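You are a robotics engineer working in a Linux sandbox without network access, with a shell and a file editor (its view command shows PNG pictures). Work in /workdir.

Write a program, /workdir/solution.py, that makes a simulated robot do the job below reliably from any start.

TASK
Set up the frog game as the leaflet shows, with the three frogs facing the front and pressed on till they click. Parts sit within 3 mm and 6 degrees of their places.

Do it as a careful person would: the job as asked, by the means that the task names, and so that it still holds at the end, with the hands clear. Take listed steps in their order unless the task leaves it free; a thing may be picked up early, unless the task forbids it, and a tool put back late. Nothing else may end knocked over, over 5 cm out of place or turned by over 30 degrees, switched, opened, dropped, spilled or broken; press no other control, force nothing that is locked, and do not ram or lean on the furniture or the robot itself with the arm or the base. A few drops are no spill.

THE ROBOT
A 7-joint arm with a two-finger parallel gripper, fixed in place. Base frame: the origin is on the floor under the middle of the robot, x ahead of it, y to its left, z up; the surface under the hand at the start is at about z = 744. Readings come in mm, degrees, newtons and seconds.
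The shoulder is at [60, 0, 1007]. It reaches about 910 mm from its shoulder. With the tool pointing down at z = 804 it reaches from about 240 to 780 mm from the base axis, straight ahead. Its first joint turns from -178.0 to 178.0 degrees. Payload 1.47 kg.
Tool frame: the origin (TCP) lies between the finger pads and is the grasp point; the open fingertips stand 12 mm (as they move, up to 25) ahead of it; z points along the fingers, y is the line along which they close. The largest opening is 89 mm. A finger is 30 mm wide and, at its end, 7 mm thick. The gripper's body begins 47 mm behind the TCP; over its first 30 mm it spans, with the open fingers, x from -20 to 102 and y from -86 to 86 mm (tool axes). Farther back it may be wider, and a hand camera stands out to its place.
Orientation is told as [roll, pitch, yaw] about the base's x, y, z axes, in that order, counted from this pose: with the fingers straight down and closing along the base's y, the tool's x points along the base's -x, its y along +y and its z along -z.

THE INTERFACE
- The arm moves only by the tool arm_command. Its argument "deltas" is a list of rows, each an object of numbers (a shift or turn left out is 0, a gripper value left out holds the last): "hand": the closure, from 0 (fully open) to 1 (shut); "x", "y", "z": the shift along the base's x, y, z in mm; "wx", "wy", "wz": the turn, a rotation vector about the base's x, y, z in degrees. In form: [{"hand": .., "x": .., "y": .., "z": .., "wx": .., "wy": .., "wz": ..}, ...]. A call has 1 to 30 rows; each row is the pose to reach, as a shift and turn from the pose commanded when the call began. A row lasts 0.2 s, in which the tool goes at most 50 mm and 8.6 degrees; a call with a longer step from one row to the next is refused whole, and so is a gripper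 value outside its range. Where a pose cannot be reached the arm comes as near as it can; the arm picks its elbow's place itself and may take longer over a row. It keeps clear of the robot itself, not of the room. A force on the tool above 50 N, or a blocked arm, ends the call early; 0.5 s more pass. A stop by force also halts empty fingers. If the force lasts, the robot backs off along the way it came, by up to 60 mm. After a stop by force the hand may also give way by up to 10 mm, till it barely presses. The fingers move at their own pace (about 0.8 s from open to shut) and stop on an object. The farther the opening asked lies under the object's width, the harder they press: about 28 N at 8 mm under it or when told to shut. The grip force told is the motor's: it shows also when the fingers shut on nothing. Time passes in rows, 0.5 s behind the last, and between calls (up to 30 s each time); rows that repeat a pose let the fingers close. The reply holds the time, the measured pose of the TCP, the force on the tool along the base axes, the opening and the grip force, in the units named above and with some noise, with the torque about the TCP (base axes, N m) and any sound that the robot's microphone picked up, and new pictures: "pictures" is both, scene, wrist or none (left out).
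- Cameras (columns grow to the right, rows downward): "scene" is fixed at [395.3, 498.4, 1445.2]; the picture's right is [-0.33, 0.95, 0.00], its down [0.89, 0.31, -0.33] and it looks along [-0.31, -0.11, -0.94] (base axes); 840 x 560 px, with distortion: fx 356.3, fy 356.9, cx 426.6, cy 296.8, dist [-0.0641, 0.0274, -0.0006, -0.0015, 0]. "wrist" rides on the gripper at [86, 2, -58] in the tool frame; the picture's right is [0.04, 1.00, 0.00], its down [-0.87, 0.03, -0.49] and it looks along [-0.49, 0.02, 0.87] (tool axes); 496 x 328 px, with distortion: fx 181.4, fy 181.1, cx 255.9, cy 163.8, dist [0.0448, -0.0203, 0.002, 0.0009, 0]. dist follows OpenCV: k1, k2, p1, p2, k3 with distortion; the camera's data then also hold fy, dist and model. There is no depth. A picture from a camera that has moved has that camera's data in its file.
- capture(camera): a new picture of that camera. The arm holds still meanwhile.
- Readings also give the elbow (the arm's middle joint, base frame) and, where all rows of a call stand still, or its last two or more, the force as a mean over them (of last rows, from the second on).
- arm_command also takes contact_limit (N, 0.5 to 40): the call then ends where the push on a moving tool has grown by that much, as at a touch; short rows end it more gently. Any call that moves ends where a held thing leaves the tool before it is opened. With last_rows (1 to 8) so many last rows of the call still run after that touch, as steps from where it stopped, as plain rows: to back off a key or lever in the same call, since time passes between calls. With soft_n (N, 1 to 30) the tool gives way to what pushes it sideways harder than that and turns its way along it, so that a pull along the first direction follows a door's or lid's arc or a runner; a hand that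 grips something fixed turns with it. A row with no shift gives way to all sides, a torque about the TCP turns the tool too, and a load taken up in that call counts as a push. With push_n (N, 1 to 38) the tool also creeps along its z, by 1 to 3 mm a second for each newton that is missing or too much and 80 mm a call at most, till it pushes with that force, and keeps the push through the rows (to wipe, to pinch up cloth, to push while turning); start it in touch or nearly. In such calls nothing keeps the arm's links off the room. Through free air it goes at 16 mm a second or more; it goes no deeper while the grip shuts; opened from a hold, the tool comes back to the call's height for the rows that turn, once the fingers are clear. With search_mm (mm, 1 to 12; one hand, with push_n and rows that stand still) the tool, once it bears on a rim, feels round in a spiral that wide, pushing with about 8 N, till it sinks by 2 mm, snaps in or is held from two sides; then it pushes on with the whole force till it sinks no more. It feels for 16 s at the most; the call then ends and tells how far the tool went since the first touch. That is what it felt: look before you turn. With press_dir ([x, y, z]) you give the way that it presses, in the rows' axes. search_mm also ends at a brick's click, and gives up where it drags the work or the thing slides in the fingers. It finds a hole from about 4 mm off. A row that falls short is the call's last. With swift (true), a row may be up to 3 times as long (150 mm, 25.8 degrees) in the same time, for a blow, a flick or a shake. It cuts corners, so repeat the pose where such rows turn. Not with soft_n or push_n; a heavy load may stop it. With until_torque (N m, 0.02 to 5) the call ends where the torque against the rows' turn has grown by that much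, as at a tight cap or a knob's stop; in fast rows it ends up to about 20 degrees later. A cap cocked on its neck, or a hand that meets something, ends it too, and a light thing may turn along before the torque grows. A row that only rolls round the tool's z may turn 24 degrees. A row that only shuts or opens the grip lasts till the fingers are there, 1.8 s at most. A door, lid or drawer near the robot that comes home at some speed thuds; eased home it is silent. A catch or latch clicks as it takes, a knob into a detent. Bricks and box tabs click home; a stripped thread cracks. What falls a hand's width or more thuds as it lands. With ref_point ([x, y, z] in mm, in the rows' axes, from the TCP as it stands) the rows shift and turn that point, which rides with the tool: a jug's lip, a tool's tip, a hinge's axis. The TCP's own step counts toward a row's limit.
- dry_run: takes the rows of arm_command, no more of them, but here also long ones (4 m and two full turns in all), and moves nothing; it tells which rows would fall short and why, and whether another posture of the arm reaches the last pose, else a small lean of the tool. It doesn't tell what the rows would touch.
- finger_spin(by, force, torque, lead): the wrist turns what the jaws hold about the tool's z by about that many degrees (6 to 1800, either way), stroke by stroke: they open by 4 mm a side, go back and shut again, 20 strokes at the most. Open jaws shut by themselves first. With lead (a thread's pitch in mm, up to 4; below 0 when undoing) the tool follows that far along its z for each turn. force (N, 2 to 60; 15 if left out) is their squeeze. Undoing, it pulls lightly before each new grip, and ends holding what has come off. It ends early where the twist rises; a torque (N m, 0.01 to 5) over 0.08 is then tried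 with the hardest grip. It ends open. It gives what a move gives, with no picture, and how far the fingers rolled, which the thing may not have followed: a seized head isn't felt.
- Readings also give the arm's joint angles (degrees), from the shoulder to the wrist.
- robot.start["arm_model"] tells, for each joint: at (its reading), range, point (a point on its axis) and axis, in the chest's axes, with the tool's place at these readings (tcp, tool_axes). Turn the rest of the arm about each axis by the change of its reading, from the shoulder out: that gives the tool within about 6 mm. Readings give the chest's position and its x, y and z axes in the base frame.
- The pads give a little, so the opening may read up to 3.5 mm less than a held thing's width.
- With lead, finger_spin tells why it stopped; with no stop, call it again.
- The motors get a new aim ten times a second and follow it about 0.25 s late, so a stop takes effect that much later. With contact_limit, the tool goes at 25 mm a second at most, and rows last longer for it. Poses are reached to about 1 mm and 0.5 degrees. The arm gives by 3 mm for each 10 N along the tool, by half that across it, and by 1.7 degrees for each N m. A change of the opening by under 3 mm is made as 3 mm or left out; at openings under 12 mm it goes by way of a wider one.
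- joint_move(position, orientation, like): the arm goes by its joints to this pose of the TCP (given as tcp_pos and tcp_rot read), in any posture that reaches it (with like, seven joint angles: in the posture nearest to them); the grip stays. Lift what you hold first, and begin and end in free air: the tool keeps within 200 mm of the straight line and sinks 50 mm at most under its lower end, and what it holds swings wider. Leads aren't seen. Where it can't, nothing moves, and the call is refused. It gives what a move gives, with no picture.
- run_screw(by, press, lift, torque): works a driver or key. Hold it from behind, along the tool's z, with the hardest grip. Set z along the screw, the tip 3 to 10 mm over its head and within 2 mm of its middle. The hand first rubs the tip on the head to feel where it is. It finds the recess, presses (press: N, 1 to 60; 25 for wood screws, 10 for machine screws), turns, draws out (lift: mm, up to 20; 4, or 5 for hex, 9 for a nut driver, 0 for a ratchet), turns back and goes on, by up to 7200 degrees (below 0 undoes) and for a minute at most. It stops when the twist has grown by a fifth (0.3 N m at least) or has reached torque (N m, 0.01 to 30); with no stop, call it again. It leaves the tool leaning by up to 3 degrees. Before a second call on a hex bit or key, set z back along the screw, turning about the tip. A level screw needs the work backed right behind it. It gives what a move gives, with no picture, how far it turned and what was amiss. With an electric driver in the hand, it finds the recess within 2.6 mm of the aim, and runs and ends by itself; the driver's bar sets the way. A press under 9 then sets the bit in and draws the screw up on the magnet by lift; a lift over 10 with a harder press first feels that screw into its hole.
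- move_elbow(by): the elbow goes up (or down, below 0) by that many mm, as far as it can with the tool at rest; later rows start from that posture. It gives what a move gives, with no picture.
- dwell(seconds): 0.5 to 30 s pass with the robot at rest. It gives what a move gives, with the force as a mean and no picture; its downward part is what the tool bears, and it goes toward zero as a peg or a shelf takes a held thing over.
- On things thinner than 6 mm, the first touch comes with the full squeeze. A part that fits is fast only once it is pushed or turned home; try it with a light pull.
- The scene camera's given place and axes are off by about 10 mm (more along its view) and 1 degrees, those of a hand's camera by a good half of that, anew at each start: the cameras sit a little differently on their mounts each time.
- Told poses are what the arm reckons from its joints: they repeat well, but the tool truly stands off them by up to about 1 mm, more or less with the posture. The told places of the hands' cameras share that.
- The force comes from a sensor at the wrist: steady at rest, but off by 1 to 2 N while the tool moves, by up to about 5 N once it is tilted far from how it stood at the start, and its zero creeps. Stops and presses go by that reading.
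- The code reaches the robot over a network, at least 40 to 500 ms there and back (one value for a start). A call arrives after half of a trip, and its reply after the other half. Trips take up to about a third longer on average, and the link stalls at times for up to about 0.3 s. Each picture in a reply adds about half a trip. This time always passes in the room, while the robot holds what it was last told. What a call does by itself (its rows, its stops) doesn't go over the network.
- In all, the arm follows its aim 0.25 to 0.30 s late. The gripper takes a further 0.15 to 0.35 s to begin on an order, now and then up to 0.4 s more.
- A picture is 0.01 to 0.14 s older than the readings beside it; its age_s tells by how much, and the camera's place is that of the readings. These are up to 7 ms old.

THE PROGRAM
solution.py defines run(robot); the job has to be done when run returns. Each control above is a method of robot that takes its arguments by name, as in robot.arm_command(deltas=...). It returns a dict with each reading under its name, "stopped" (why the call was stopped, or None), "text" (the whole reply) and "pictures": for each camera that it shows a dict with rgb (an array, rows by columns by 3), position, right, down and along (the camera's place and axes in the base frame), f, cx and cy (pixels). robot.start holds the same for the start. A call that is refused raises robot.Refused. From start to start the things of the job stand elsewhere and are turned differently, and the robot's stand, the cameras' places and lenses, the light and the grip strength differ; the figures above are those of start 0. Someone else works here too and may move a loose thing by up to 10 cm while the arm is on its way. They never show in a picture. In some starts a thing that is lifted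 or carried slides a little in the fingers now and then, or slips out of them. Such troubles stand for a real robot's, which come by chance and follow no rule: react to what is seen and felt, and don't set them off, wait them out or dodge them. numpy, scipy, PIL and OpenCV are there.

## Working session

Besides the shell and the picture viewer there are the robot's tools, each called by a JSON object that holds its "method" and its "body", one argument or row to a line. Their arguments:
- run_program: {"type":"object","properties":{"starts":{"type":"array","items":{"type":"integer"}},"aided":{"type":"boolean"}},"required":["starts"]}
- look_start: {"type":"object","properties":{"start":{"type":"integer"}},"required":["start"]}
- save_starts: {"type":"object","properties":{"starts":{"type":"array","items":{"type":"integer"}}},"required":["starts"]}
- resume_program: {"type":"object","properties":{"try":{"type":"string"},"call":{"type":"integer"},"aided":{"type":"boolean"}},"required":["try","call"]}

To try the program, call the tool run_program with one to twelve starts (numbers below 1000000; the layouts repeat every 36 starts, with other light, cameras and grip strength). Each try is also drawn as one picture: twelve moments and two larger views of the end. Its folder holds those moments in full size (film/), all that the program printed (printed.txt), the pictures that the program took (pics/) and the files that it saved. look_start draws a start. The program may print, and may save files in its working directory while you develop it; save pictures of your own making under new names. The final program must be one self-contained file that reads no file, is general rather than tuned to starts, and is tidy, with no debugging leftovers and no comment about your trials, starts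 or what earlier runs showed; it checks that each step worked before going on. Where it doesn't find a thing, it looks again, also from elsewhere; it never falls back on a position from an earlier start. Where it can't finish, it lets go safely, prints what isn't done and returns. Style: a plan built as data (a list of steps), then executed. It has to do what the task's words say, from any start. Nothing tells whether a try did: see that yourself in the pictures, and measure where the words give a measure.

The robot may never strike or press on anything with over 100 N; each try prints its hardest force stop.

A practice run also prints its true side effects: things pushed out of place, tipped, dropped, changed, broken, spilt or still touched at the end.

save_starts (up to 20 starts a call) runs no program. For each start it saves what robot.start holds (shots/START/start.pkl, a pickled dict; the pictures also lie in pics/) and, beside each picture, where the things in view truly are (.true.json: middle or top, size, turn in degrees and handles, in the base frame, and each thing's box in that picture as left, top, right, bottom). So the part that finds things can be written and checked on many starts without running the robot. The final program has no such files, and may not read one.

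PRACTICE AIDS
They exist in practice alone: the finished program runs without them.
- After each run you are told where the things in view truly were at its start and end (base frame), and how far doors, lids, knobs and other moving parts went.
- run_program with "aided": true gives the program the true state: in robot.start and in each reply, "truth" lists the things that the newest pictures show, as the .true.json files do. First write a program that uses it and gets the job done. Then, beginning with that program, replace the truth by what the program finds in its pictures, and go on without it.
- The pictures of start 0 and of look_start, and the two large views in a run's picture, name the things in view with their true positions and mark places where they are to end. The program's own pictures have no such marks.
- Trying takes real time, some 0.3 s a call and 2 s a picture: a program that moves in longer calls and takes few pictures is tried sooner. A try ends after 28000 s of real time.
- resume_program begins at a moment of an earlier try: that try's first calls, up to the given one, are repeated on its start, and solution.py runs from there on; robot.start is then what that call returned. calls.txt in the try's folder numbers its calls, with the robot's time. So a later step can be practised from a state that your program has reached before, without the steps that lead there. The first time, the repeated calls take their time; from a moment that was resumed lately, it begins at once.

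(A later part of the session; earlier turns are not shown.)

```bash
cd /workdir && cat src/30_arm.py src/40_vision.py
```

```text
# ---------------------------------------------------------------- the arm

DOWN = np.diag([-1.0, 1.0, -1.0])


class Kinematics:
    """The arm's joints, for stacks of poses, with the elbow up and the wrist bent one way."""

    def __init__(self, start):
        model, chest = start["arm_model"], np.array(start["chest position"])
        self.zero = np.array(model["at"])
        self.pivots = np.array(model["point"]) + chest
        self.axes = np.array([unit(a) for a in model["axis"]])
        self.tool = pose(model["tcp"] + chest, Rotation.from_matrix(np.transpose(model["tool_axes"])).as_matrix())
        self.low, self.high = (np.array(model["range"]) + (14, -14)).T
        self.low[3], self.high[3], self.low[5], self.low[6], self.high[6] = 8, 178, 14, -180, 180
        self.shoulder = self.pivots[1]

    def forward(self, joints):
        """Tool poses, and the pivots and axes of the joints."""
        angles = np.radians(joints - self.zero)[..., None, None]
        cross = np.cross(np.eye(3), self.axes[:, None])
        turns = np.eye(3) + np.sin(angles) * cross + (1 - np.cos(angles)) * (cross @ cross)
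        chain, pivots, axes = np.tile(np.eye(4), (len(joints), 1, 1)), [], []
        for i, (pivot, axis) in enumerate(zip(self.pivots, self.axes)):
            pivots.append(chain[:, :3, :3] @ pivot + chain[:, :3, 3])
            axes.append(chain[:, :3, :3] @ axis)
            chain[:, :3, :3] = chain[:, :3, :3] @ turns[:, i]
            chain[:, :3, 3] = pivots[-1] - chain[:, :3, :3] @ pivot
        return chain @ self.tool, np.stack(pivots, 1), np.stack(axes, 1)

    def solve(self, targets):
        """Joint angles for the poses, and which of the poses are in easy reach."""
        targets = np.asarray(targets)
        wrist = targets[:, :3, 3] - 247 * targets[:, :3, 2]
        joints = np.tile([0.0, 30, 0, 90, 0, 60, 0], (len(targets), 1))
        joints[:, 0] = heading((wrist - self.shoulder).T)
        used = [0, 1, 3, 4, 5]
        for _ in range(22):
            tools, pivots, axes = self.forward(joints)
            along = tools[:, :3, 2]
            here = tools[:, :3, 3] - 247 * along
            error = np.hstack([(wrist - here) / 200, targets[:, :3, 2] - along])
            jac = np.concatenate([np.cross(axes, here[:, None] - pivots) / 200, np.cross(axes, along[:, None])], 2)[:, used]
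            step = np.degrees(np.linalg.solve(jac @ jac.swapaxes(1, 2) + 1e-3 * np.eye(5), jac @ error[..., None])[..., 0])
            joints[:, used] += step / np.maximum(1, np.abs(step).max(1, keepdims=True) / 25)
            joints[:, 3], joints[:, 5] = np.maximum(joints[:, 3], 2), np.maximum(joints[:, 5], 5)
        roll = self.forward(joints)[0][:, :3, :3].swapaxes(1, 2) @ targets[:, :3, :3]
        joints[:, 6] = heading(roll[:, :, 0].T)
        return joints, (np.linalg.norm(error, axis=1) < 2e-3) & (joints > self.low).all(1) & (joints < self.high).all(1)


def between(a, b, length, angle):
    """Poses on the straight way from a to b, in steps no longer than given; b is the last."""
    way = np.r_[b[:3, 3] - a[:3, 3], rotvec(b[:3, :3] @ a[:3, :3].T)]
    count = int(max(np.linalg.norm(way[:3]) / length, np.linalg.norm(way[3:]) / angle)) + 1
    return [nudged(a, way * (i + 1) / count) for i in range(count)]


class Arm:
    """Moves to absolute poses and keeps the newest readings."""

    def __init__(self, robot):
        self.robot = robot
        self.clicks = []  # where the tool was at each click
        self.read(robot.start)
        self.aim = self.pose

    def read(self, reply):
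        self.pose = pose(reply["tcp_pos"], Rotation.from_euler("xyz", reply["tcp_rot"], degrees=True).as_matrix() @ DOWN)
        self.joints = np.array(reply["joint angles"])
        self.gap = reply["finger_gap"]
        self.force = np.array(reply["force"])
        if any(sound in str(reply.get("heard")) for sound in ("snap", "click")):
            self.clicks.append(self.pose[:3, 3])

    def follow(self, waypoints, gap=None, pace=45, rest=1, **options):
        """Goes through the poses. Returns why it stopped short, or None."""
        poses = []
        for point in waypoints:
            poses += between(poses[-1] if poses else self.aim, point, pace, 8.3)
        poses += poses[-1:] * rest
        for first in range(0, len(poses), 30):
            chunk = poses[first:first + 30]
            ways = [np.r_[p[:3, 3] - self.aim[:3, 3], rotvec(p[:3, :3] @ self.aim[:3, :3].T)].round(4) for p in chunk]
            grip = {} if gap is None else {"hand": float(np.clip(1 - gap / OPEN, 0, 1))}
            rows = [dict(zip(("x", "y", "z", "wx", "wy", "wz"), way.tolist()), **grip) for way in ways]
            try:
                reply = self.robot.arm_command(deltas=rows, **options)
            except self.robot.Refused as refusal:
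                raise Trouble(f"the move was refused ({refusal})") from None
            self.read(reply)
            stop = reply["stopped"] or ("out of reach" if "out of reach" in reply["text"] else None)
            self.aim = self.pose if stop or "push_n" in options else chunk[-1]
            if stop and "left the tool" in stop:
                raise Dropped("it slipped out of the fingers")
            if stop:
                return stop.split(";")[0]
        return None

    def move(self, waypoints, within=(1.8, 1.0), **options):
        """Goes through free air, and corrects what error is left."""
        for _ in range(4):
            stop = self.follow(waypoints, **options)
            if stop or np.linalg.norm(self.force) > 11:
                raise Trouble(f"the hand was held up ({stop or 'by a force'})")
            if np.all(np.less(apart(self.pose, self.aim), within)):
                return
            self.aim, waypoints = self.pose, waypoints[-1:]

    def set_gap(self, gap):
        self.follow([self.aim], gap=gap, rest=0)

    def clicked_at(self, point):
        return any(np.linalg.norm((place - point)[:2]) < 35 for place in self.clicks)


# ---------------------------------------------------------------- pictures

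CELL = 4  # the step of maps of the ground


def sample(image, pixels):
    pixels = np.float32(pixels)
    return cv2.remap(image, pixels[..., 0], pixels[..., 1], cv2.INTER_LINEAR, borderMode=cv2.BORDER_REPLICATE)


def grown(mask, by):
    return cv2.dilate(np.uint8(mask), np.ones((2 * by + 1,) * 2))


class Palette:
    """Tells colours apart by their hue: red and blue against green, as logarithms, which is the same in light and shade."""

    def __init__(self, white, table, wood):
        self.white = white
        table, wood = (np.median(self.hue(pixels), axis=0) for pixels in (table, wood))
        ranges = {"table": (0.85 * table, 1.5 * table), "wood": (0.85 * wood, 1.3 * wood), "pale": ((-0.07, 0.15), (0.1, -0.18)),
                  "gold": ((0.03, -0.4), (0, -2.5), (0.6, -2.5)), "red": ((0.65, -0.05), (2.5, 1), (2.5, -2.5), (0.7, -0.35)),
                  "green": (table - (0.17, 0.3), (-2.5, -1.1), (-2, -2.5)), "blue": ((-0.15, 0.4), (-2.5, 2.5), (-0.5, 2.5))}
        charts = {colour: cv2.fillPoly(np.ones((500, 500), np.uint8), [np.int32(self.place(np.array(hues)))], 0) for colour, hues in ranges.items()}
        self.distances = {colour: cv2.distanceTransform(chart, cv2.DIST_L2, 5) for colour, chart in charts.items()}

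    def hue(self, rgb):
        logs = np.log((rgb + 8) / (self.white + 8))
        return logs[..., ::2] - logs[..., 1:2]

    @staticmethod
    def place(hues):
        return 250 + 100 * hues

    def rate(self, rgb, colour, rivals):
        """How much more like the colour than like its rivals each pixel is, from -1 to 1; dark ones tell nothing."""
        smooth = cv2.GaussianBlur(rgb, (0, 0), 0.6)
        lead = np.min([self.distances[rival] for rival in rivals if rival != colour], axis=0) - self.distances[colour]
        rating = sample(np.clip(lead / 8, -1, 1), self.place(self.hue(smooth)))
        if colour == "pale":
            rating = np.minimum(rating, np.maximum(smooth[..., 1] / 30 - 2.5, 0))
        return rating * np.clip(smooth.max(-1) / 20 - 1, 0, 1)


class View:
    """A picture of the hand camera, and where it was taken from."""

    def __init__(self, picture, tool, gap, mount=np.eye(4)):
        self.picture, self.tool = picture, tool
        self.rgb = np.float32(picture["rgb"])
        axes = np.transpose([picture["right"], picture["down"], picture["along"]])
        self.told = pose(picture["position"], Rotation.from_matrix(axes).as_matrix())
        self.camera = self.told @ mount
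        self.hand = solids(tool, hand_blocks(gap)[:11])
        self.evidence = {}

    @property
    def eye(self):
        return self.camera[:3, 3]

    def project(self, points, camera=None):
        local = apply(inverse(self.camera if camera is None else camera), points)
        x, y = (local[..., i] / np.maximum(local[..., 2], 0.01) for i in (0, 1))
        lens, (k1, k2, p1, p2, _) = self.picture, self.picture["dist"]
        square = x * x + y * y
        near, square = square < 5, np.minimum(square, 3)
        gain = 1 + k1 * square + k2 * square ** 2 + 2 * (p1 * y + p2 * x) * near
        return np.stack([lens["f"] * (x * gain + p2 * square) + lens["cx"], lens["fy"] * (y * gain + p1 * square) + lens["cy"]], -1)

    def rays(self):
        """The directions in which every other pixel of every other row looks."""
        lens = self.picture
        pixels = np.stack(np.meshgrid(*(np.arange(0.5, size, 2) for size in self.rgb.shape[1::-1])), -1)
        matrix = np.array([[lens["f"], 0, lens["cx"]], [0, lens["fy"], lens["cy"]], [0, 0, 1]])
        flat = cv2.undistortPoints(pixels.reshape(-1, 1, 2), matrix, np.array(lens["dist"], float)).reshape(pixels.shape)
        rays = flat @ self.camera[:3, :2].T + self.camera[:3, 2]
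        return rays / np.linalg.norm(rays, axis=-1, keepdims=True)

    def enlarged(self, mask):
        return cv2.resize(np.uint8(mask), self.rgb.shape[1::-1], interpolation=cv2.INTER_NEAREST)

    def shows(self, points, obstacles=None):
        """Which of the points are in the picture and not behind the hand or an obstacle."""
        pixels = self.project(points)
        seen = ((pixels > 3) & (pixels < np.array(self.rgb.shape[1::-1]) - 4)).all(-1)
        seen[seen] = ~hidden(self.eye, points[seen], self.hand if obstacles is None else joined([self.hand, obstacles]))
        return seen


def outline(view, thing, obstacles=None, step=2.0):
    """Visible points on a thing's outline, in its own frame, with their outward normals in the picture."""
    shape, corners = thing.shape, view.project(apply(thing.pose, thing.shape.points)).clip(-3000, 3000)
    firsts = np.cumsum([0] + [len(piece) for piece in shape.pieces])
    hulls = [a + cv2.convexHull(np.float32(corners[a:b]), returnPoints=False)[:, 0] for a, b in zip(firsts, firsts[1:])]
    tails, heads = np.concatenate(hulls), np.concatenate([np.roll(hull, -1) for hull in hulls])
    owner = np.repeat(range(len(hulls)), [len(hull) for hull in hulls])
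    sides = shape.points[heads] - shape.points[tails]
    spacing = step * np.linalg.norm(thing.centre - view.eye) / view.picture["f"]
    run = np.r_[0, np.cumsum(np.linalg.norm(sides, axis=1))]
    side, share = np.divmod(np.interp(np.arange(0, run[-1], spacing), run, range(len(run))), 1)
    side = side.astype(int)
    points = shape.points[tails[side]] + sides[side] * share[:, None]
    pixels = view.project(apply(thing.pose, points))
    normals = (view.project(apply(thing.pose, points + 1e-3 * sides[side])) - pixels)[:, ::-1] * (1, -1)
    normals /= np.linalg.norm(normals, axis=1, keepdims=True) + 1e-12
    keep = view.shows(apply(thing.pose, points), obstacles)
    if shape.name != "base":
        out = (corners[heads] - corners[tails])[:, ::-1] * (1, -1)
        out /= np.linalg.norm(out, axis=1, keepdims=True) + 1e-12
        for offset, margin in ((0, -0.1), (1.5, 0.3)):
            beyond = (pixels + offset * normals) @ out.T - (corners[tails] * out).sum(1)
            beyond[owner[side][:, None] == owner] = 1
            keep &= np.maximum.reduceat(beyond, np.searchsorted(owner, range(len(hulls))), axis=1).min(1) > margin
    return points[keep], normals[keep]


def profiles(image, pixels, normals, along):
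    lines = pixels[:, None] + normals[:, None] * along[:, None]
    return sum(sample(image, lines + normals[:, None, ::-1] * (k, -k)) for k in (-1, 0, 1)) / 3


def edges(rgb, pixels, normals, reach):
    """How far out along each normal the sharpest change of colour lies, and whether there is one."""
    along = np.arange(-reach - 1.5, reach + 1.51, 0.5)
    line = profiles(rgb, pixels, normals, along)
    change = np.linalg.norm(line[:, :-4] + line[:, 1:-3] - line[:, 3:-1] - line[:, 4:], axis=2) / 2
    a, b, c, along = change[:, :-2], change[:, 1:-1], change[:, 2:], along[3:-3]
    best = (np.where((b >= a) & (b > c), b, 0) * np.exp(-0.5 * (along / reach) ** 2)).argmax(1)
    a, b, c = (column[np.arange(len(best)), best] for column in (a, b, c))
    return along[best] + 0.25 * np.clip((a - c) / np.minimum(a - 2 * b + c, -1e-9), -1, 1), (b >= a) & (b > c) & (b > 12)


def borders(evidence, pixels, normals, reach):
    """How far out along each normal a colour ends, and whether anything is known there."""
    along = np.arange(-reach, reach + 0.1, 0.5)
    line = profiles(evidence, pixels, normals, along)
    return along[(np.cumsum(line, axis=1) - 0.2 * np.abs(along)).argmax(1)] + 0.25, np.abs(line).mean(1) > 0.4


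@dataclass
class Match:
    """Points of an outline, and the edges in a picture that they belong on."""
    view: View
    points: np.ndarray
    pixels: np.ndarray
    normals: np.ndarray
    tried: int

    def misses(self, where, camera=None):
        return ((self.view.project(apply(where, self.points), camera) - self.pixels) * self.normals).sum(1)


def match(view, thing, reach, obstacles=None, evidence=None):
    points, normals = outline(view, thing, obstacles, max(1.5, reach / 3))
    pixels = view.project(apply(thing.pose, points))
    if not len(points):
        return Match(view, points, pixels, normals, 0)
    offsets, found = edges(view.rgb, pixels, normals, reach) if evidence is None else borders(evidence, pixels, normals, reach)
    return Match(view, points[found], (pixels + normals * offsets[:, None])[found], normals[found], len(points))


def silhouette(view, thing):
    mask = np.zeros(view.rgb.shape[:2], np.uint8)
    corners = np.int32(16 * view.project(apply(thing.pose, thing.shape.points)).clip(-1500, 1500))
    for piece in np.split(corners, np.cumsum([len(p) for p in thing.shape.pieces])[:-1]):
        cv2.fillConvexPoly(mask, cv2.convexHull(piece), 1, shift=4)
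    return mask


def unexplained(view, colour, things):
    """The evidence for a colour, leaving out the known things that have it."""
    masks = [silhouette(view, thing) for thing in things if thing.shape.colour == colour or (colour == "gold" and "holder" in thing.shape.name)]
    return view.evidence[colour] * (1 - grown(np.any(masks, axis=0), 2)) if masks else view.evidence[colour]


# How firmly a fit holds on to a guess: along x, y and z, and about them.
RESTING = np.diag([0.1, 0.1, 4, 3, 3, 0.1])
UPRIGHT = np.diag([0.05, 0.05, 30, 50, 50, 0.05])
KNOWN = np.diag([2, 2, 10, 10, 10, 3])
SPINNING = np.diag([2, 2, 10, 0.1, 10, 3])
GRIPPED = np.diag([2, 6, 2, 20, 2, 20])


def in_axes_of(frame, stiffness):
    return stiffness @ np.kron(np.eye(2), frame[:3, :3].T)


class Sighting:
    """What the best few pictures show of one thing near a place, less what other things hide or account for."""

    def __init__(self, shape, place, views, others, most=4):
        self.obstacles = joined([other.solids for other in others])
        ball = ellipsoid(place, np.array([0.7, 0.7, 0.15]) * shape.radius, corners=30)
        worth = np.array([view.shows(ball, self.obstacles).mean() ** 2 / np.linalg.norm(view.eye - place) for view in views])
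        bearings = np.array([unit(view.eye - place) for view in views])
        self.evidence = {}
        while len(self.evidence) < most and worth.max() > 0:
            view = views[worth.argmax()]
            worth *= np.linalg.norm(bearings - bearings[worth.argmax()], axis=1).clip(0, 0.6)
            rays, distance = view.rays(), np.linalg.norm(place - view.eye)
            points = view.eye + rays * np.minimum(distance, (place - view.eye)[2] / np.minimum(rays[..., 2:], -1e-6))
            covered = np.linalg.norm(view.eye + rays * distance - place, axis=-1) < 2 * shape.radius
            covered[covered] = hidden(view.eye, points[covered], joined([view.hand, self.obstacles]))
            self.evidence[view] = unexplained(view, shape.colour, others) * (1 - grown(view.enlarged(covered), 1))

    def support(self, thing):
        """How much of its colour the thing's silhouettes hold, and how well they set it off from the surroundings."""
        sums = np.array([0, 1e-6, 0, 1e-6])
        for view, evidence in self.evidence.items():
            mask, pixel = silhouette(view, thing), np.linalg.norm(view.eye - thing.centre) / view.picture["f"]
            inside, around = evidence[mask > 0], evidence[grown(mask, 4) > grown(mask, 1)]
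            sums += np.array([inside.sum(), np.abs(inside).sum(), around.clip(0).sum(), np.abs(around).sum()]) * pixel ** 2
        return sums[0], sums[0] / sums[1] - sums[2] / sums[3]

    def fit(self, thing, rough=True, stiffness=RESTING, leeway=3):
        """Moves the thing onto its outlines. Also returns the share of them that lies on edges."""
        if not self.evidence:
            return thing, 0
        size = max(thing.shape.radius * view.picture["f"] / np.linalg.norm(view.eye - thing.centre) for view in self.evidence)
        passes = [(round(np.clip(share * size, 3, 40)), True) for share in (0.35, 0.25, 0.15, 0.08)] * rough
        middle, state = pose(thing.centre, thing.pose[:3, :3]), np.zeros(6)

        def moved(v):
            return nudged(middle, state + v) @ pose(-thing.shape.centre)

        for reach, by_colour in passes + [(reach, False) for reach in (*range(leeway, 1, -1), 2)]:
            matches = [match(view, Thing(thing.shape, moved(0)), reach, self.obstacles, evidence if by_colour else None)
                       for view, evidence in self.evidence.items()]
            step, left = least_squares(lambda v: np.concatenate([m.misses(moved(v)) for m in matches]), 6, reach / 1.3,
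                                       lambda v: np.r_[stiffness @ (state + v) * (reach if by_colour else 1), v / 3], 4)
            state = state + step
        return Thing(thing.shape, moved(0)), (np.abs(left) < 0.8 + size / 150).sum() / max(20, sum(m.tried for m in matches))

    def identify(self, guesses, benefit=0, **options):
        """Fits the most promising guesses. Returns the best one with its rating, for which colour counts at least as `benefit`."""
        guesses = sorted(guesses, key=lambda guess: -self.support(guess)[0])
        fits = []
        while guesses and len(fits) < 8:
            fits.append(self.fit(guesses[0], **options))
            guesses = [guess for guess in guesses if apart(guess.pose, guesses[0].pose)[1] > 20]
        areas, fills = np.array([self.support(thing) for thing, _ in fits]).clip(0).T
        agreements = np.array([agreement for _, agreement in fits])
        best = (areas * agreements).argmax()
        return fits[best][0], max(fills[best], benefit) * agreements[best]


def ground_grid(middle, reach):
    cells = np.arange(-reach, reach, CELL)
    return middle + np.stack(np.meshgrid(cells, cells, [0]), -1)[:, :, 0]


def best_placement(grid, maps, patterns, yaws):
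    """Where on a ground grid some patterns of polygons stand out best, each in its own map: the likeness and the pose."""
    half = int(np.linalg.norm(np.vstack(patterns[0]), axis=1).max() / CELL) + 8
    maps = np.pad(np.float32(np.dstack(maps)), ((half, half), (half, half), (0, 0)))
    placements = []
    for yaw in yaws:
        layers = np.zeros((len(patterns), 2 * half + 1, 2 * half + 1), np.float32)
        for layer, polygons in zip(layers, patterns):
            cv2.fillPoly(layer, [np.int32(16 * (half + p @ turn(Z, -yaw)[:, :2] / CELL)) for p in polygons], 1, shift=4)
        template = np.dstack([cv2.GaussianBlur(layer, (0, 0), 1) - cv2.GaussianBlur(layer, (0, 0), 5) for layer in layers])
        _, likeness, _, at = cv2.minMaxLoc(cv2.matchTemplate(maps, template, cv2.TM_CCORR) / (template ** 2).sum())
        placements.append((likeness, pose(grid[at[1], at[0]], turn(Z, yaw))))
    return max(placements, key=lambda pair: pair[0])


def find_base(view, height):
    """The pose in which the base's warm top and dark holes match a picture best."""
    grid = ground_grid(view.eye + view.camera[:3, 2] * (height - view.eye[2]) / view.camera[2, 2], 420)
    logs, seen = np.log(sample(cv2.GaussianBlur(view.rgb, (0, 0), 0.7), view.project(grid)) + 10), view.shows(grid)
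    warm = np.clip((logs[..., 0] - logs[..., 1]) * 4, -1, 1)
    dark = np.minimum(cv2.morphologyEx(logs[..., 0], cv2.MORPH_BLACKHAT, np.ones((11, 11))), 1) * (cv2.blur(warm, (11, 11)) > 0)
    return best_placement(grid, [warm * seen, 15 * dark * seen], [[0.95 * BASE.pieces[0]], [0.95 * hole for hole in HOLES]], range(0, 360, 5))[1]


def calibrate(views, base, scale, mount):
    """Fits the base's pose and scale and the camera's mount to the pictures; also tells how well they agree."""
    state = np.r_[base[:3, 3], heading(base[:3, 0]), 100 * scale, mount[:3, 3], rotvec(mount[:3, :3])]

    def misses(v):
        where = pose(state[:3] + v[:3], turn(Z, state[3] + v[3]) * (1 + v[4] / state[4]))
        return np.concatenate([m.misses(where, m.view.told @ twist(state[5:] + v[5:])) for m in matches])

    for reach in (14, 12, 9, 7, 5, 3, 2, 2):
        thing = Thing(BASE.scaled(state[4] / 100), pose(state[:3], turn(Z, state[3])))
        for view in views:
            view.camera = view.told @ twist(state[5:])
        matches = [match(view, thing, reach) for view in views]
        step, left = least_squares(misses, 11, reach / 1.5, lambda v: np.r_[
            v / 10, (state[4] + v[4] - 96) / 2, (state[5:] + v[5:]) * (0.3, 0.3, 0.3, 2, 2, 2)], 5)
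        state = state + step
    agreement = (np.abs(left) < 0.7).sum() / max(1, sum(m.tried for m in matches))
    return pose(state[:3], turn(Z, state[3])), state[4] / 100, twist(state[5:]), agreement
```

```bash
cd /workdir && cat src/50_scene.py
```

```text
# ---------------------------------------------------------------- what is on the table

SLACK = 5  # pegs, posts and slots set a part's place; one that is farther than this from its seat has not gone in


class Scene:
    """The table, the base and the things found so far."""

    def __init__(self, base, scale, views):
        self.scale = scale
        self.base = Thing(BASE.scaled(scale), base)
        self.things = [self.base]
        self.placed = {}  # the things that are in their places, by step
        self.shapes = {step.shape: step.shape.scaled(scale) for step in PLAN}
        self.table = base[2, 3] - DECK * scale
        self.grid = ground_grid(np.r_[base[:2, 3], self.table], 760)

        def pixels_at(points):
            points = apply(base, points * scale)
            return np.vstack([sample(view.rgb, view.project(points)[None])[0, view.shows(points, self.base.solids)] for view in views])

        pixels = np.vstack([view.rgb[::3, ::3].reshape(-1, 3) for view in views])
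        pixels = pixels[pixels.max(1) < 250]
        white = np.median(pixels[pixels.min(1) >= np.percentile(pixels.min(1), 97)], axis=0)
        self.palette = Palette(white, pixels_at(patch((-210, 210, 40), (-140, 180, 30), -DECK)), pixels_at(patch((-130, 130, 20), (0, 90, 8), 0)))
        bare = cv2.morphologyEx(np.uint8(self.footprints(views) < 0), cv2.MORPH_OPEN, np.ones((7, 7)))
        self.top = cv2.fillConvexPoly(np.zeros_like(bare), cv2.convexHull(cv2.findNonZero(bare)), 1)
        self.inset = cv2.distanceTransform(self.top, cv2.DIST_L2, 5) * CELL
        for view in views:
            self.study(view)

    def footprints(self, views):
        """A map of the table's plane: -1 where some picture shows it bare, 1 where none does, 0 where none shows it."""
        seen = np.array([view.shows(self.grid, self.obstacles()) for view in views])
        bare = np.array([sample(self.palette.rate(view.rgb, "table", self.palette.distances), view.project(self.grid)) > 0.9 for view in views])
        return seen.any(0) - 2.0 * (seen & bare).any(0)

    def on_map(self, chart, points):
        return sample(chart, (points[..., :2] - self.grid[0, 0, :2]) / CELL)

    def study(self, view):
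        """Rates a picture's pixels for the parts' colours; pale ones only count against the table."""
        rays = view.rays()
        wood, trimmings = (silhouette(view, Thing(shape.scaled(self.scale), self.base.pose)) for shape in (BODY, TRIMMINGS))
        colours = set(self.palette.distances)
        for colour in colours - {"table"}:
            on_base, off_base = (self.palette.rate(view.rgb, colour, rivals) for rivals in (colours, colours - {"wood"}))
            view.evidence[colour] = np.where(grown(wood, 2), on_base, off_base)
        for colour in ("gold", "pale"):
            view.evidence[colour] *= 1 - grown(trimmings, 1)
        view.evidence["pale"] *= view.enlarged(self.on_map(self.top, view.eye + rays * (self.table - view.eye[2]) / np.minimum(rays[..., 2:], -0.01)))

    def others(self, *things):
        return [thing for thing in self.things if thing not in things]

    def obstacles(self, *apart_from):
        return joined([thing.solids for thing in self.others(*apart_from)])

    def ground(self, points):
        """The height of the table or the base under each point."""
        local = apply(inverse(self.base.pose), points)[..., :2]
        return self.table + DECK * self.scale * (np.abs(local) < self.base.shape.blocks[0, 1, :2]).all(-1)

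    def find_leaflet(self, views):
        """The leaflet stands behind the base and faces the robot."""
        footprints = self.footprints(views)
        pale = np.max([sample(view.evidence["pale"], view.project(self.grid)) * view.shows(self.grid) for view in views], axis=0)
        paper = np.where(footprints > 0, cv2.blur(pale * (footprints > 0), (21, 21)), footprints)
        _, foot = best_placement(self.grid, [paper], [[rect(0, 0, 420, 46)]], heading(self.base.centre) + np.arange(-150, -30, 3))
        shapes = [LEAFLET.scaled(k) for k in np.arange(0.95, 1.16, 0.02)]
        sighting = Sighting(LEAFLET, foot[:3, 3] + 30 * Z, views, self.things, 6)
        fits = [sighting.fit(Thing(shape, foot @ next(shape.resting())), stiffness=UPRIGHT) for shape in shapes]
        return max(fits, key=lambda fit: sighting.support(fit[0])[1] + fit[1])[0]

    def find_holder(self, shape, contents, views):
        """Finds a holder by its footprint; what stands in its slots tells which way it is turned."""
        _, foot = best_placement(self.grid, [self.footprints(views) * self.top], [[rect(0, 0, *2 * shape.blocks[0, 1, :2])]], range(0, 180, 3))
        sighting = Sighting(shape, apply(foot, shape.centre), views, self.things, 6)
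        fits = [sighting.fit(Thing(shape, foot @ pose(rot=turn(Z, yaw))), False, UPRIGHT, 6) for yaw in (0, 90)]
        return max(fits, key=lambda fit: 2 * fit[1] + max(sighting.fit(Thing(contents, slot), False, KNOWN)[1] for slot in fit[0].slots))

    def spots(self, shape, views, height):
        """Places, at a height over the ground, where the pictures agree on the shape's colour."""
        points = self.grid.copy()
        points[..., 2] = self.ground(points) + height
        evidence = [sample(unexplained(view, shape.colour, self.things), view.project(points)) for view in views]
        likely = (np.max(evidence, axis=0) > 0.5) & (self.inset > 8)
        evidence = np.array([e[likely] * view.shows(points[likely], self.obstacles()) for e, view in zip(evidence, views)])
        likely[likely] = evidence.sum(0) > 0.3 + 0.35 * np.abs(evidence).sum(0)
        count, labels, stats, _ = cv2.connectedComponentsWithStats(cv2.morphologyEx(np.uint8(likely), cv2.MORPH_CLOSE, np.ones((3, 3))))
        areas = stats[:, cv2.CC_STAT_AREA] * CELL ** 2
        spots = []
        for label in sorted(range(1, count), key=lambda i: abs(np.log(areas[i] / shape.radius ** 2 / 1.8))):
            if areas[label] > 6 * shape.radius:
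                blurred = cv2.GaussianBlur(np.float32(labels == label), (0, 0), 0.7 * shape.radius / CELL)
                spots.append(points[blurred > 0.95 * blurred.max()].mean(0))
        return spots[:6]

    def slots_for(self, shape):
        return [slot for thing in self.things if thing.shape.name == shape.holder for slot in thing.slots]

    def vacant(self, slot):
        return all(apart(slot, thing.pose)[0] > 12 for thing in self.things)

    def hunt(self, shape, views, slot_credit=0):
        """Finds things of a shape that aren't known yet, with their ratings, the most convincing first."""
        rests = list(shape.resting())[bool(shape.holder):]
        yaws = range(0, 360 if len(rests) > 1 else 360 // len(shape.likenesses), 15)
        found = []
        for spot in self.spots(shape, views, np.mean([apply(rest, shape.centre)[2] for rest in rests]) + 2):
            foot = np.r_[spot[:2], self.ground(spot)]
            guesses = [Thing(shape, pose(foot, turn(Z, yaw)) @ rest) for rest in rests for yaw in yaws]
            found.append(Sighting(shape, spot, views, self.things).identify(guesses))
        for slot in filter(self.vacant, self.slots_for(shape)):
            guesses = [Thing(shape, slot @ pose(rot=rot)) for rot in EITHER_WAY]
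            thing, rating = Sighting(shape, guesses[0].centre, views, self.things).identify(guesses, 0.5, rough=False, stiffness=KNOWN, leeway=4)
            found.append((thing, rating + slot_credit))
        return sorted(found, key=lambda pair: -pair[1])

    def loose(self, *shapes):
        return [thing for thing in self.others(*self.placed.values()) if thing.shape in shapes]

    def missing(self):
        """The shapes of the parts whose whereabouts are unknown, the largest first."""
        shapes = Counter(self.shapes[step.shape] for step in PLAN) - Counter(thing.shape for thing in self.things)
        return sorted(shapes.elements(), key=lambda shape: -shape.radius)

    def refit(self, thing, views):
        """The thing as the pictures show it close to its known pose, with a rating."""
        guesses, stiffness = [thing], KNOWN
        if thing.shape.spins and thing.centre[2] > self.base.centre[2] + 1.5 * thing.shape.raised:
            guesses = [Thing(thing.shape, thing.pose @ pose(rot=turn(X, spin))) for spin in (-22.5, 0, 22.5, 45)]
            stiffness = in_axes_of(thing.pose, SPINNING)
        return Sighting(thing.shape, thing.centre, views, self.others(thing)).identify(guesses, 0.6, rough=False, stiffness=stiffness, leeway=4)

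    def follow_up(self, thing, views, credit):
        """Brings a loose part's pose up to date, or forgets the part if the pictures don't show it."""
        seen, rating = self.refit(thing, views)
        found = [(seen, rating + credit)]
        self.things.remove(thing)
        if rating + credit < (0.65 if len(thing.shape.rests) > 3 else 0.45):
            found += self.hunt(thing.shape, views)
        seen, rating = max(found, key=lambda pair: (pair[1] > 0.25, pair[1] - apart(pair[0].pose, thing.pose)[0] / 400))
        if rating <= 0.25:
            raise Trouble(f"the {thing.shape.name} is not where it was")
        thing.pose = seen.pose
        self.things.append(thing)

    def take_stock(self, views):
        """Forgets the things that are no longer where they were, and looks for all that are missing."""
        for thing in self.others(self.base, *self.placed.values()):
            if self.refit(thing, views)[1] < 0.3:
                self.things.remove(thing)
        known = [thing.shape.name for thing in self.things]
        if LEAFLET.name not in known:
            self.things.append(self.find_leaflet(views))
        for shape, contents in ((BOARD_HOLDER, SIDE_BOARD), (ARCH_HOLDER, ARCH)):
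            if shape.name not in known:
                self.things.append(self.find_holder(shape.scaled(self.scale), self.shapes[contents], views)[0])
        for shape in self.missing():
            self.things += [thing for thing, rating in self.hunt(shape, views, 0.2)[:1] if rating >= 0.2]

    def goal(self, step):
        return self.base.pose @ pose(step.place[:3, 3] * self.scale, step.place[:3, :3])

    def claim(self, step):
        """Tells whether a part is in the step's place, and counts it as placed from then on."""
        goal, limits = self.goal(step), (SLACK, 60 if step.shape.spins else 10)
        for thing, rot in itertools.product(self.loose(self.shapes[step.shape]), step.shape.likenesses):
            if step not in self.placed and np.all(np.less(apart(thing.pose @ pose(rot=rot), goal), limits)):
                thing.pose, self.placed[step] = goal, thing
        return step in self.placed

    def track_base(self, views, *in_the_way):
        """Refits the base. If it has moved, the parts on it go along. Returns that move."""
        sighting = Sighting(self.base.shape, self.base.centre + 5 * Z, views, self.others(self.base) + list(in_the_way))
        seen, agreement = sighting.fit(self.base, False, UPRIGHT, 5)
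        if agreement < 0.5:
            seen, agreement = sighting.fit(Thing(self.base.shape, find_base(views[-1], self.base.centre[2])), False, UPRIGHT, 14)
        if agreement < 0.5 or np.all(np.less(apart(seen.pose, self.base.pose), (1.5, 0.5))):
            return np.eye(4)
        change = pose(np.r_[seen.centre[:2], self.base.centre[2]], turn(Z, heading(seen.pose[:, 0]))) @ inverse(self.base.pose)
        for thing in [thing for thing in self.things if self.ground(thing.centre) > self.table]:
            thing.pose = change @ thing.pose
        return change
```

```bash
cd /workdir && cat src/60_planner.py
```

```text
# ---------------------------------------------------------------- ways, viewpoints and grips

HEADROOM = 68  # the hand travels at least this high, over any loose part


@dataclass(eq=False)
class Grip:
    pose: np.ndarray  # of the tool, in the part's frame
    width: float
    gap: float        # the opening with which the fingers come and go
    cost: float


def grips(shape, floors):
    """The best grip from each direction that keeps the fingertips over some floors, given as (up, height of the origin)."""
    found = []
    for face, angle in itertools.product(shape.faces, range(-180, 180, 15)):
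        axis, width, middle = face.axis, face.width, np.vstack(face.patches).mean(0)
        across = turn(axis, angle) @ unit(np.cross(np.eye(3)[np.abs(axis).argmin()], axis))
        along = np.cross(across, axis)
        if any(along @ up > -0.3 or abs(axis @ up) > 0.3 for up, _ in floors):
            continue
        tips = middle + patch((-16, 16, 17), (-16, 30, 47), 0)[:, :2] @ [across, along]

        def beside(points, half_width, behind, ahead):
            offsets = points - tips[:, None]
            return (np.abs(offsets @ across) < half_width) & (offsets @ along > behind) & (offsets @ along < ahead)

        cover = np.prod([beside(points, 13.5, -35, -0.5).mean(1) for points in face.patches], axis=0) ** (1 / len(face.patches))
        cover -= 0.003 * np.abs((tips - middle) @ across) + 0.001 * np.abs((tips - middle) @ along - 12)
        cover[beside(shape.points[np.abs((shape.points - middle) @ axis) > width / 2 + 0.8], 18, -100, 2).any(1)] = 0
        cover[beside(shape.points, 30, -200, -62).any(1)] = 0
        for up, height in floors:
            corner = max(12.5 * abs(across @ up), 15.5 * abs(across @ up) + 3 * along @ up) + (width / 2 + 12) * abs(axis @ up)
            cover[tips @ up + height - corner < 2.5] = 0
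        if cover.max() > 0.25:
            tcp = tips[cover.argmax()] - along * fingertip(width - 2)
            found += [Grip(pose(tcp, np.transpose([side * across, side * axis, along])), width, width + spare, face.cost + 2 * (1 - cover.max()) + 6 / spare)
                      for side in (1, -1) for spare in (14, 7)]
    return found


@dataclass
class Transfer:
    """One pick and place."""
    source: np.ndarray
    grip: Grip
    destination: np.ndarray
    final: bool
    cost: float

    def __lt__(self, other):
        return self.cost < other.cost


class Planner:
    def __init__(self, start):
        self.kinematics = Kinematics(start)
        self.floor = ROUGH_TABLE + 90
        self.scene = None

    def room(self, tools, joints, blocks, apart_from=(), held=None):
        """For each tool pose, how far the hand, the forearm and a held part stay from the things and from the floor."""
        pivots = self.kinematics.forward(joints)[1]
        forearm = pivots[:, 5:6] + (pivots[:, 3:4] - pivots[:, 5:6]) * np.array([[0], [0.25], [0.5]])
        parts = [solids(tools, blocks), (forearm, np.broadcast_to(np.eye(3), forearm.shape + (3,)), np.full(forearm.shape, 55.0))]
        parts += [solids(pose(-sag * Z) @ tools @ held.pose, held.shape.blocks) for sag in (0, 12)] if held else []
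        moving = tuple(np.concatenate(column, axis=1) for column in zip(*parts))
        lowest = (moving[0][..., 2] - (np.abs(moving[1][..., 2, :]) * moving[2]).sum(-1)).min(1)
        return clearance(moving, self.scene.obstacles(*apart_from)) if self.scene else np.full(len(tools), 30), lowest - self.floor

    def check(self, tools, blocks, held=None):
        """Joint angles, clearance and height for each tool pose; the clearance is far below zero where it is out of reach."""
        tools = np.array(tools)
        joints, reached = self.kinematics.solve(tools)
        room, height = self.room(tools, joints, blocks, held=held)
        return joints, np.where(reached, room, -99), height

    def exits(self, tool, posture, blocks, held):
        """Straight ways from a pose into free air, as (length, last pose, its joint angles)."""
        inward = unit((self.kinematics.shoulder - tool[:3, 3]) * (1, 1, 0))
        needed = np.clip(self.check([tool], blocks, held)[1][0] - 0.5, -20, 8)
        ways = [between(tool, shifted(tool, up * Z + back), 25, 90)
                for up in (0, 40, 90, 150, 220) for back in (0 * Z, 90 * inward, -70 * inward, -60 * tool[:3, 2])]
        results = (np.split(column, np.cumsum([len(way) for way in ways])) for column in self.check(np.concatenate(ways), blocks, held))
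        return [(apart(tool, way[-1])[0], way[-1], joints[-1]) for way, joints, room, height in zip(ways, *results)
                if room.min() > needed and room[-1] > 18 and height[-1] > HEADROOM + 2 and np.abs(joints - posture)[:, 6].max() < 180]

    def route(self, start, joints_now, end, blocks, held):
        """A clear way, straight out and then across by the joints, to a pose from which the end is straight ahead."""
        (joints_then,), (reached,) = self.kinematics.solve([end])
        pairs = itertools.product([(-1, start, joints_now)] + self.exits(start, joints_now, blocks, held),
                                  self.exits(end, joints_then, blocks, held) if reached else ())
        for (_, first, a), (_, last, b) in sorted(pairs, key=lambda pair: pair[0][0] + pair[1][0]):
            joints = np.linspace(a, b, int(np.abs((b - a) / (1.5, 1.5, 3, 2, 5, 4, 7)).max()) + 2)
            tools = self.kinematics.forward(joints)[0]
            room, height = self.room(tools, joints, blocks, held=held)
            if room.min() > 16 and height.min() > HEADROOM:
                return [first, first, *tools[2:-2:2], last]
        raise NoWay("there is no clear way")

    def camera_pose(self, eye, azimuth, roll, tilt):
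        """The tool pose that puts the hand camera at a point; without roll the camera is on the far side of the hand."""
        rot = turn(Z, azimuth + 180 + roll) @ turn(Y, tilt) @ DOWN
        return pose(eye - rot @ CAMERA, rot)

    def vantage(self, thing, joints_now, earlier, blocks):
        """A nearby tool pose with a clear view of a thing, from another side than the earlier views."""
        point, radius = thing.centre, thing.shape.radius
        azimuth, tools, distances = heading(point - self.kinematics.shoulder), [], []
        for roll, tilt, farther in itertools.product(range(-150, 151, 30), (-15, 5, 25, 45, 60), (0, 60, 130)):
            tool = self.camera_pose(point, azimuth, roll, tilt)
            tools.append(shifted(tool, tool[:3, :3] @ GAZE * -(150 + 0.6 * radius + farther)))
            distances.append(farther)
        joints, room, height = self.check(tools, blocks)
        costs = np.abs(joints - joints_now).max(1) / 120 + np.array(distances) / 80 + awkwardness(joints)
        costs[(room < 22) | (height < HEADROOM + 3)] = np.inf
        spread = disc(*point[:2], 0.8 * radius, point[2], 8)
        for i in np.flatnonzero(np.isfinite(costs)):
            eye = apply(tools[i], CAMERA)
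            costs[i] += 4 * hidden(eye, spread, self.scene.obstacles(thing)).mean()
            costs[i] -= 4 * min([np.linalg.norm(unit(eye - point) - unit(view.eye - point)) for view in earlier] + [0.75])
        if np.isinf(costs.min()):
            raise NoWay("there is no place to look from")
        return tools[costs.argmin()]

    def costs(self, thing, places, choices):
        """What each grip costs with the thing in each place: infinite where the hand can't come, go and lift."""
        out = np.full((len(places), len(choices)), np.inf)
        for column, grip in enumerate(choices):
            tools = np.array(places) @ grip.pose
            ways = np.array([[shifted(tool, shift) for shift in (0, -22 * tool[:3, 2], -45 * tool[:3, 2], 20 * Z, 45 * Z)] for tool in tools])
            joints, reached = self.kinematics.solve(ways.reshape(-1, 4, 4))
            fine = reached.reshape(-1, 5).all(1)
            if fine.any():
                joints = joints.reshape(-1, 5, 7)[fine]
                room, height = (column.reshape(-1, 5).min(1) for column in self.room(
                    ways[fine].reshape(-1, 4, 4), joints.reshape(-1, 7), hand_blocks(grip.gap, grip.width - 2), [thing]))
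                lean = np.degrees(np.arccos(np.clip(-tools[fine, 2, 2], -1, 1)))
                cost = (lean / 50) ** 2 + 0.5 * (lean > 5) + 2 / np.maximum(room, 0.5) + awkwardness(joints[:, 0])
                out[fine, column] = np.where((room > 1) & (height > 1), cost, np.inf)
        return out

    def free_spots(self, thing, count):
        """Places on the table with room around them, in easy reach and not far from the thing."""
        scene = self.scene
        points = scene.grid[::5, ::5][scene.inset[::5, ::5] > 45 + thing.shape.radius]
        reach = np.linalg.norm((points - self.kinematics.shoulder)[:, :2], axis=1)
        probes = solids(np.array([pose(point) for point in points]), np.array([[(0, 0, 0), (0, 0, 10.0)]]))
        worth = clearance(probes, scene.obstacles(thing), 80 + thing.shape.radius)
        worth = np.where(worth > thing.shape.radius + 20, worth, -np.inf)
        worth -= np.maximum(np.abs(reach - 520) - 110, 0) + 0.08 * np.linalg.norm(points - thing.centre, axis=1)
        while count and np.isfinite(worth.max()):
            spot, count = points[worth.argmax()], count - 1
            worth[np.linalg.norm(points - spot, axis=1) < 110] = -np.inf
            yield spot

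    def transfer(self, thing, goal, may_regrip=True):
        """The first move of the cheapest way to the goal, if need be by way of setting the thing down and regripping."""
        shape = thing.shape
        lying = (thing.pose[2, :3], thing.pose[2, 3] - self.scene.ground(thing.centre))
        upright = (Z, shape.raised)
        sources, goals = ([where @ pose(rot=rot) for rot in shape.likenesses] for where in (thing.pose, goal))
        choices, stops, best = grips(shape, [lying, upright]), [], Transfer(None, None, None, False, np.inf)
        for regripping in (False, True):
            if regripping:
                choices += grips(shape, [lying]) + grips(shape, [upright]) if lying[0][2] < 0.98 else []
                stances = [rest for rest in shape.resting() if rest[2, :3] @ (Z + lying[0]) > 0.93 + lying[0][2]][bool(shape.holder):]
                stops = [pose(spot, turn(Z, yaw)) @ stance for spot in self.free_spots(thing, 3) for stance in stances for yaw in range(0, 360, 30)]
                stops += [slot @ pose(rot=rot) for i, slot in enumerate(self.scene.slots_for(shape))
                          if i in shape.berths and self.scene.vacant(slot) for rot in EITHER_WAY]
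            if not choices:
                continue
            first, onward = np.split(self.costs(thing, sources + goals + stops, choices), [len(sources)])
            onward[:len(goals)] += [10 * (1 + grip.pose[2, 2]) + 100 * abs(grip.pose[2, 1]) for grip in choices]
            handling = np.array([grip.cost for grip in choices]) + 1
            to_go = np.r_[np.zeros(len(goals)), np.full(len(stops), np.inf)]
            for _ in range(3):
                by_grip = handling + (onward + to_go[:, None]).min(0)
                to_go[len(goals):] = (onward + by_grip).min(1)[len(goals):]
            source, grip = np.unravel_index((first + by_grip).argmin(), first.shape)
            end = (onward[:, grip] + to_go).argmin()
            best = Transfer(sources[source], choices[grip], (goals + stops)[end], end < len(goals), first[source, grip] + by_grip[grip])
            if best.cost < 6 or not may_regrip:
                break
        return best


def awkwardness(joints):
    """A cost for a stretched arm, a straight wrist and joints near their ends."""
    return (np.maximum(45 - joints[:, 3], 0) / 25) ** 2 + (np.maximum(30 - joints[:, 5], 0) / 20) ** 2 + ((joints[:, [4, 6]] / 158) ** 8).sum(1)
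```

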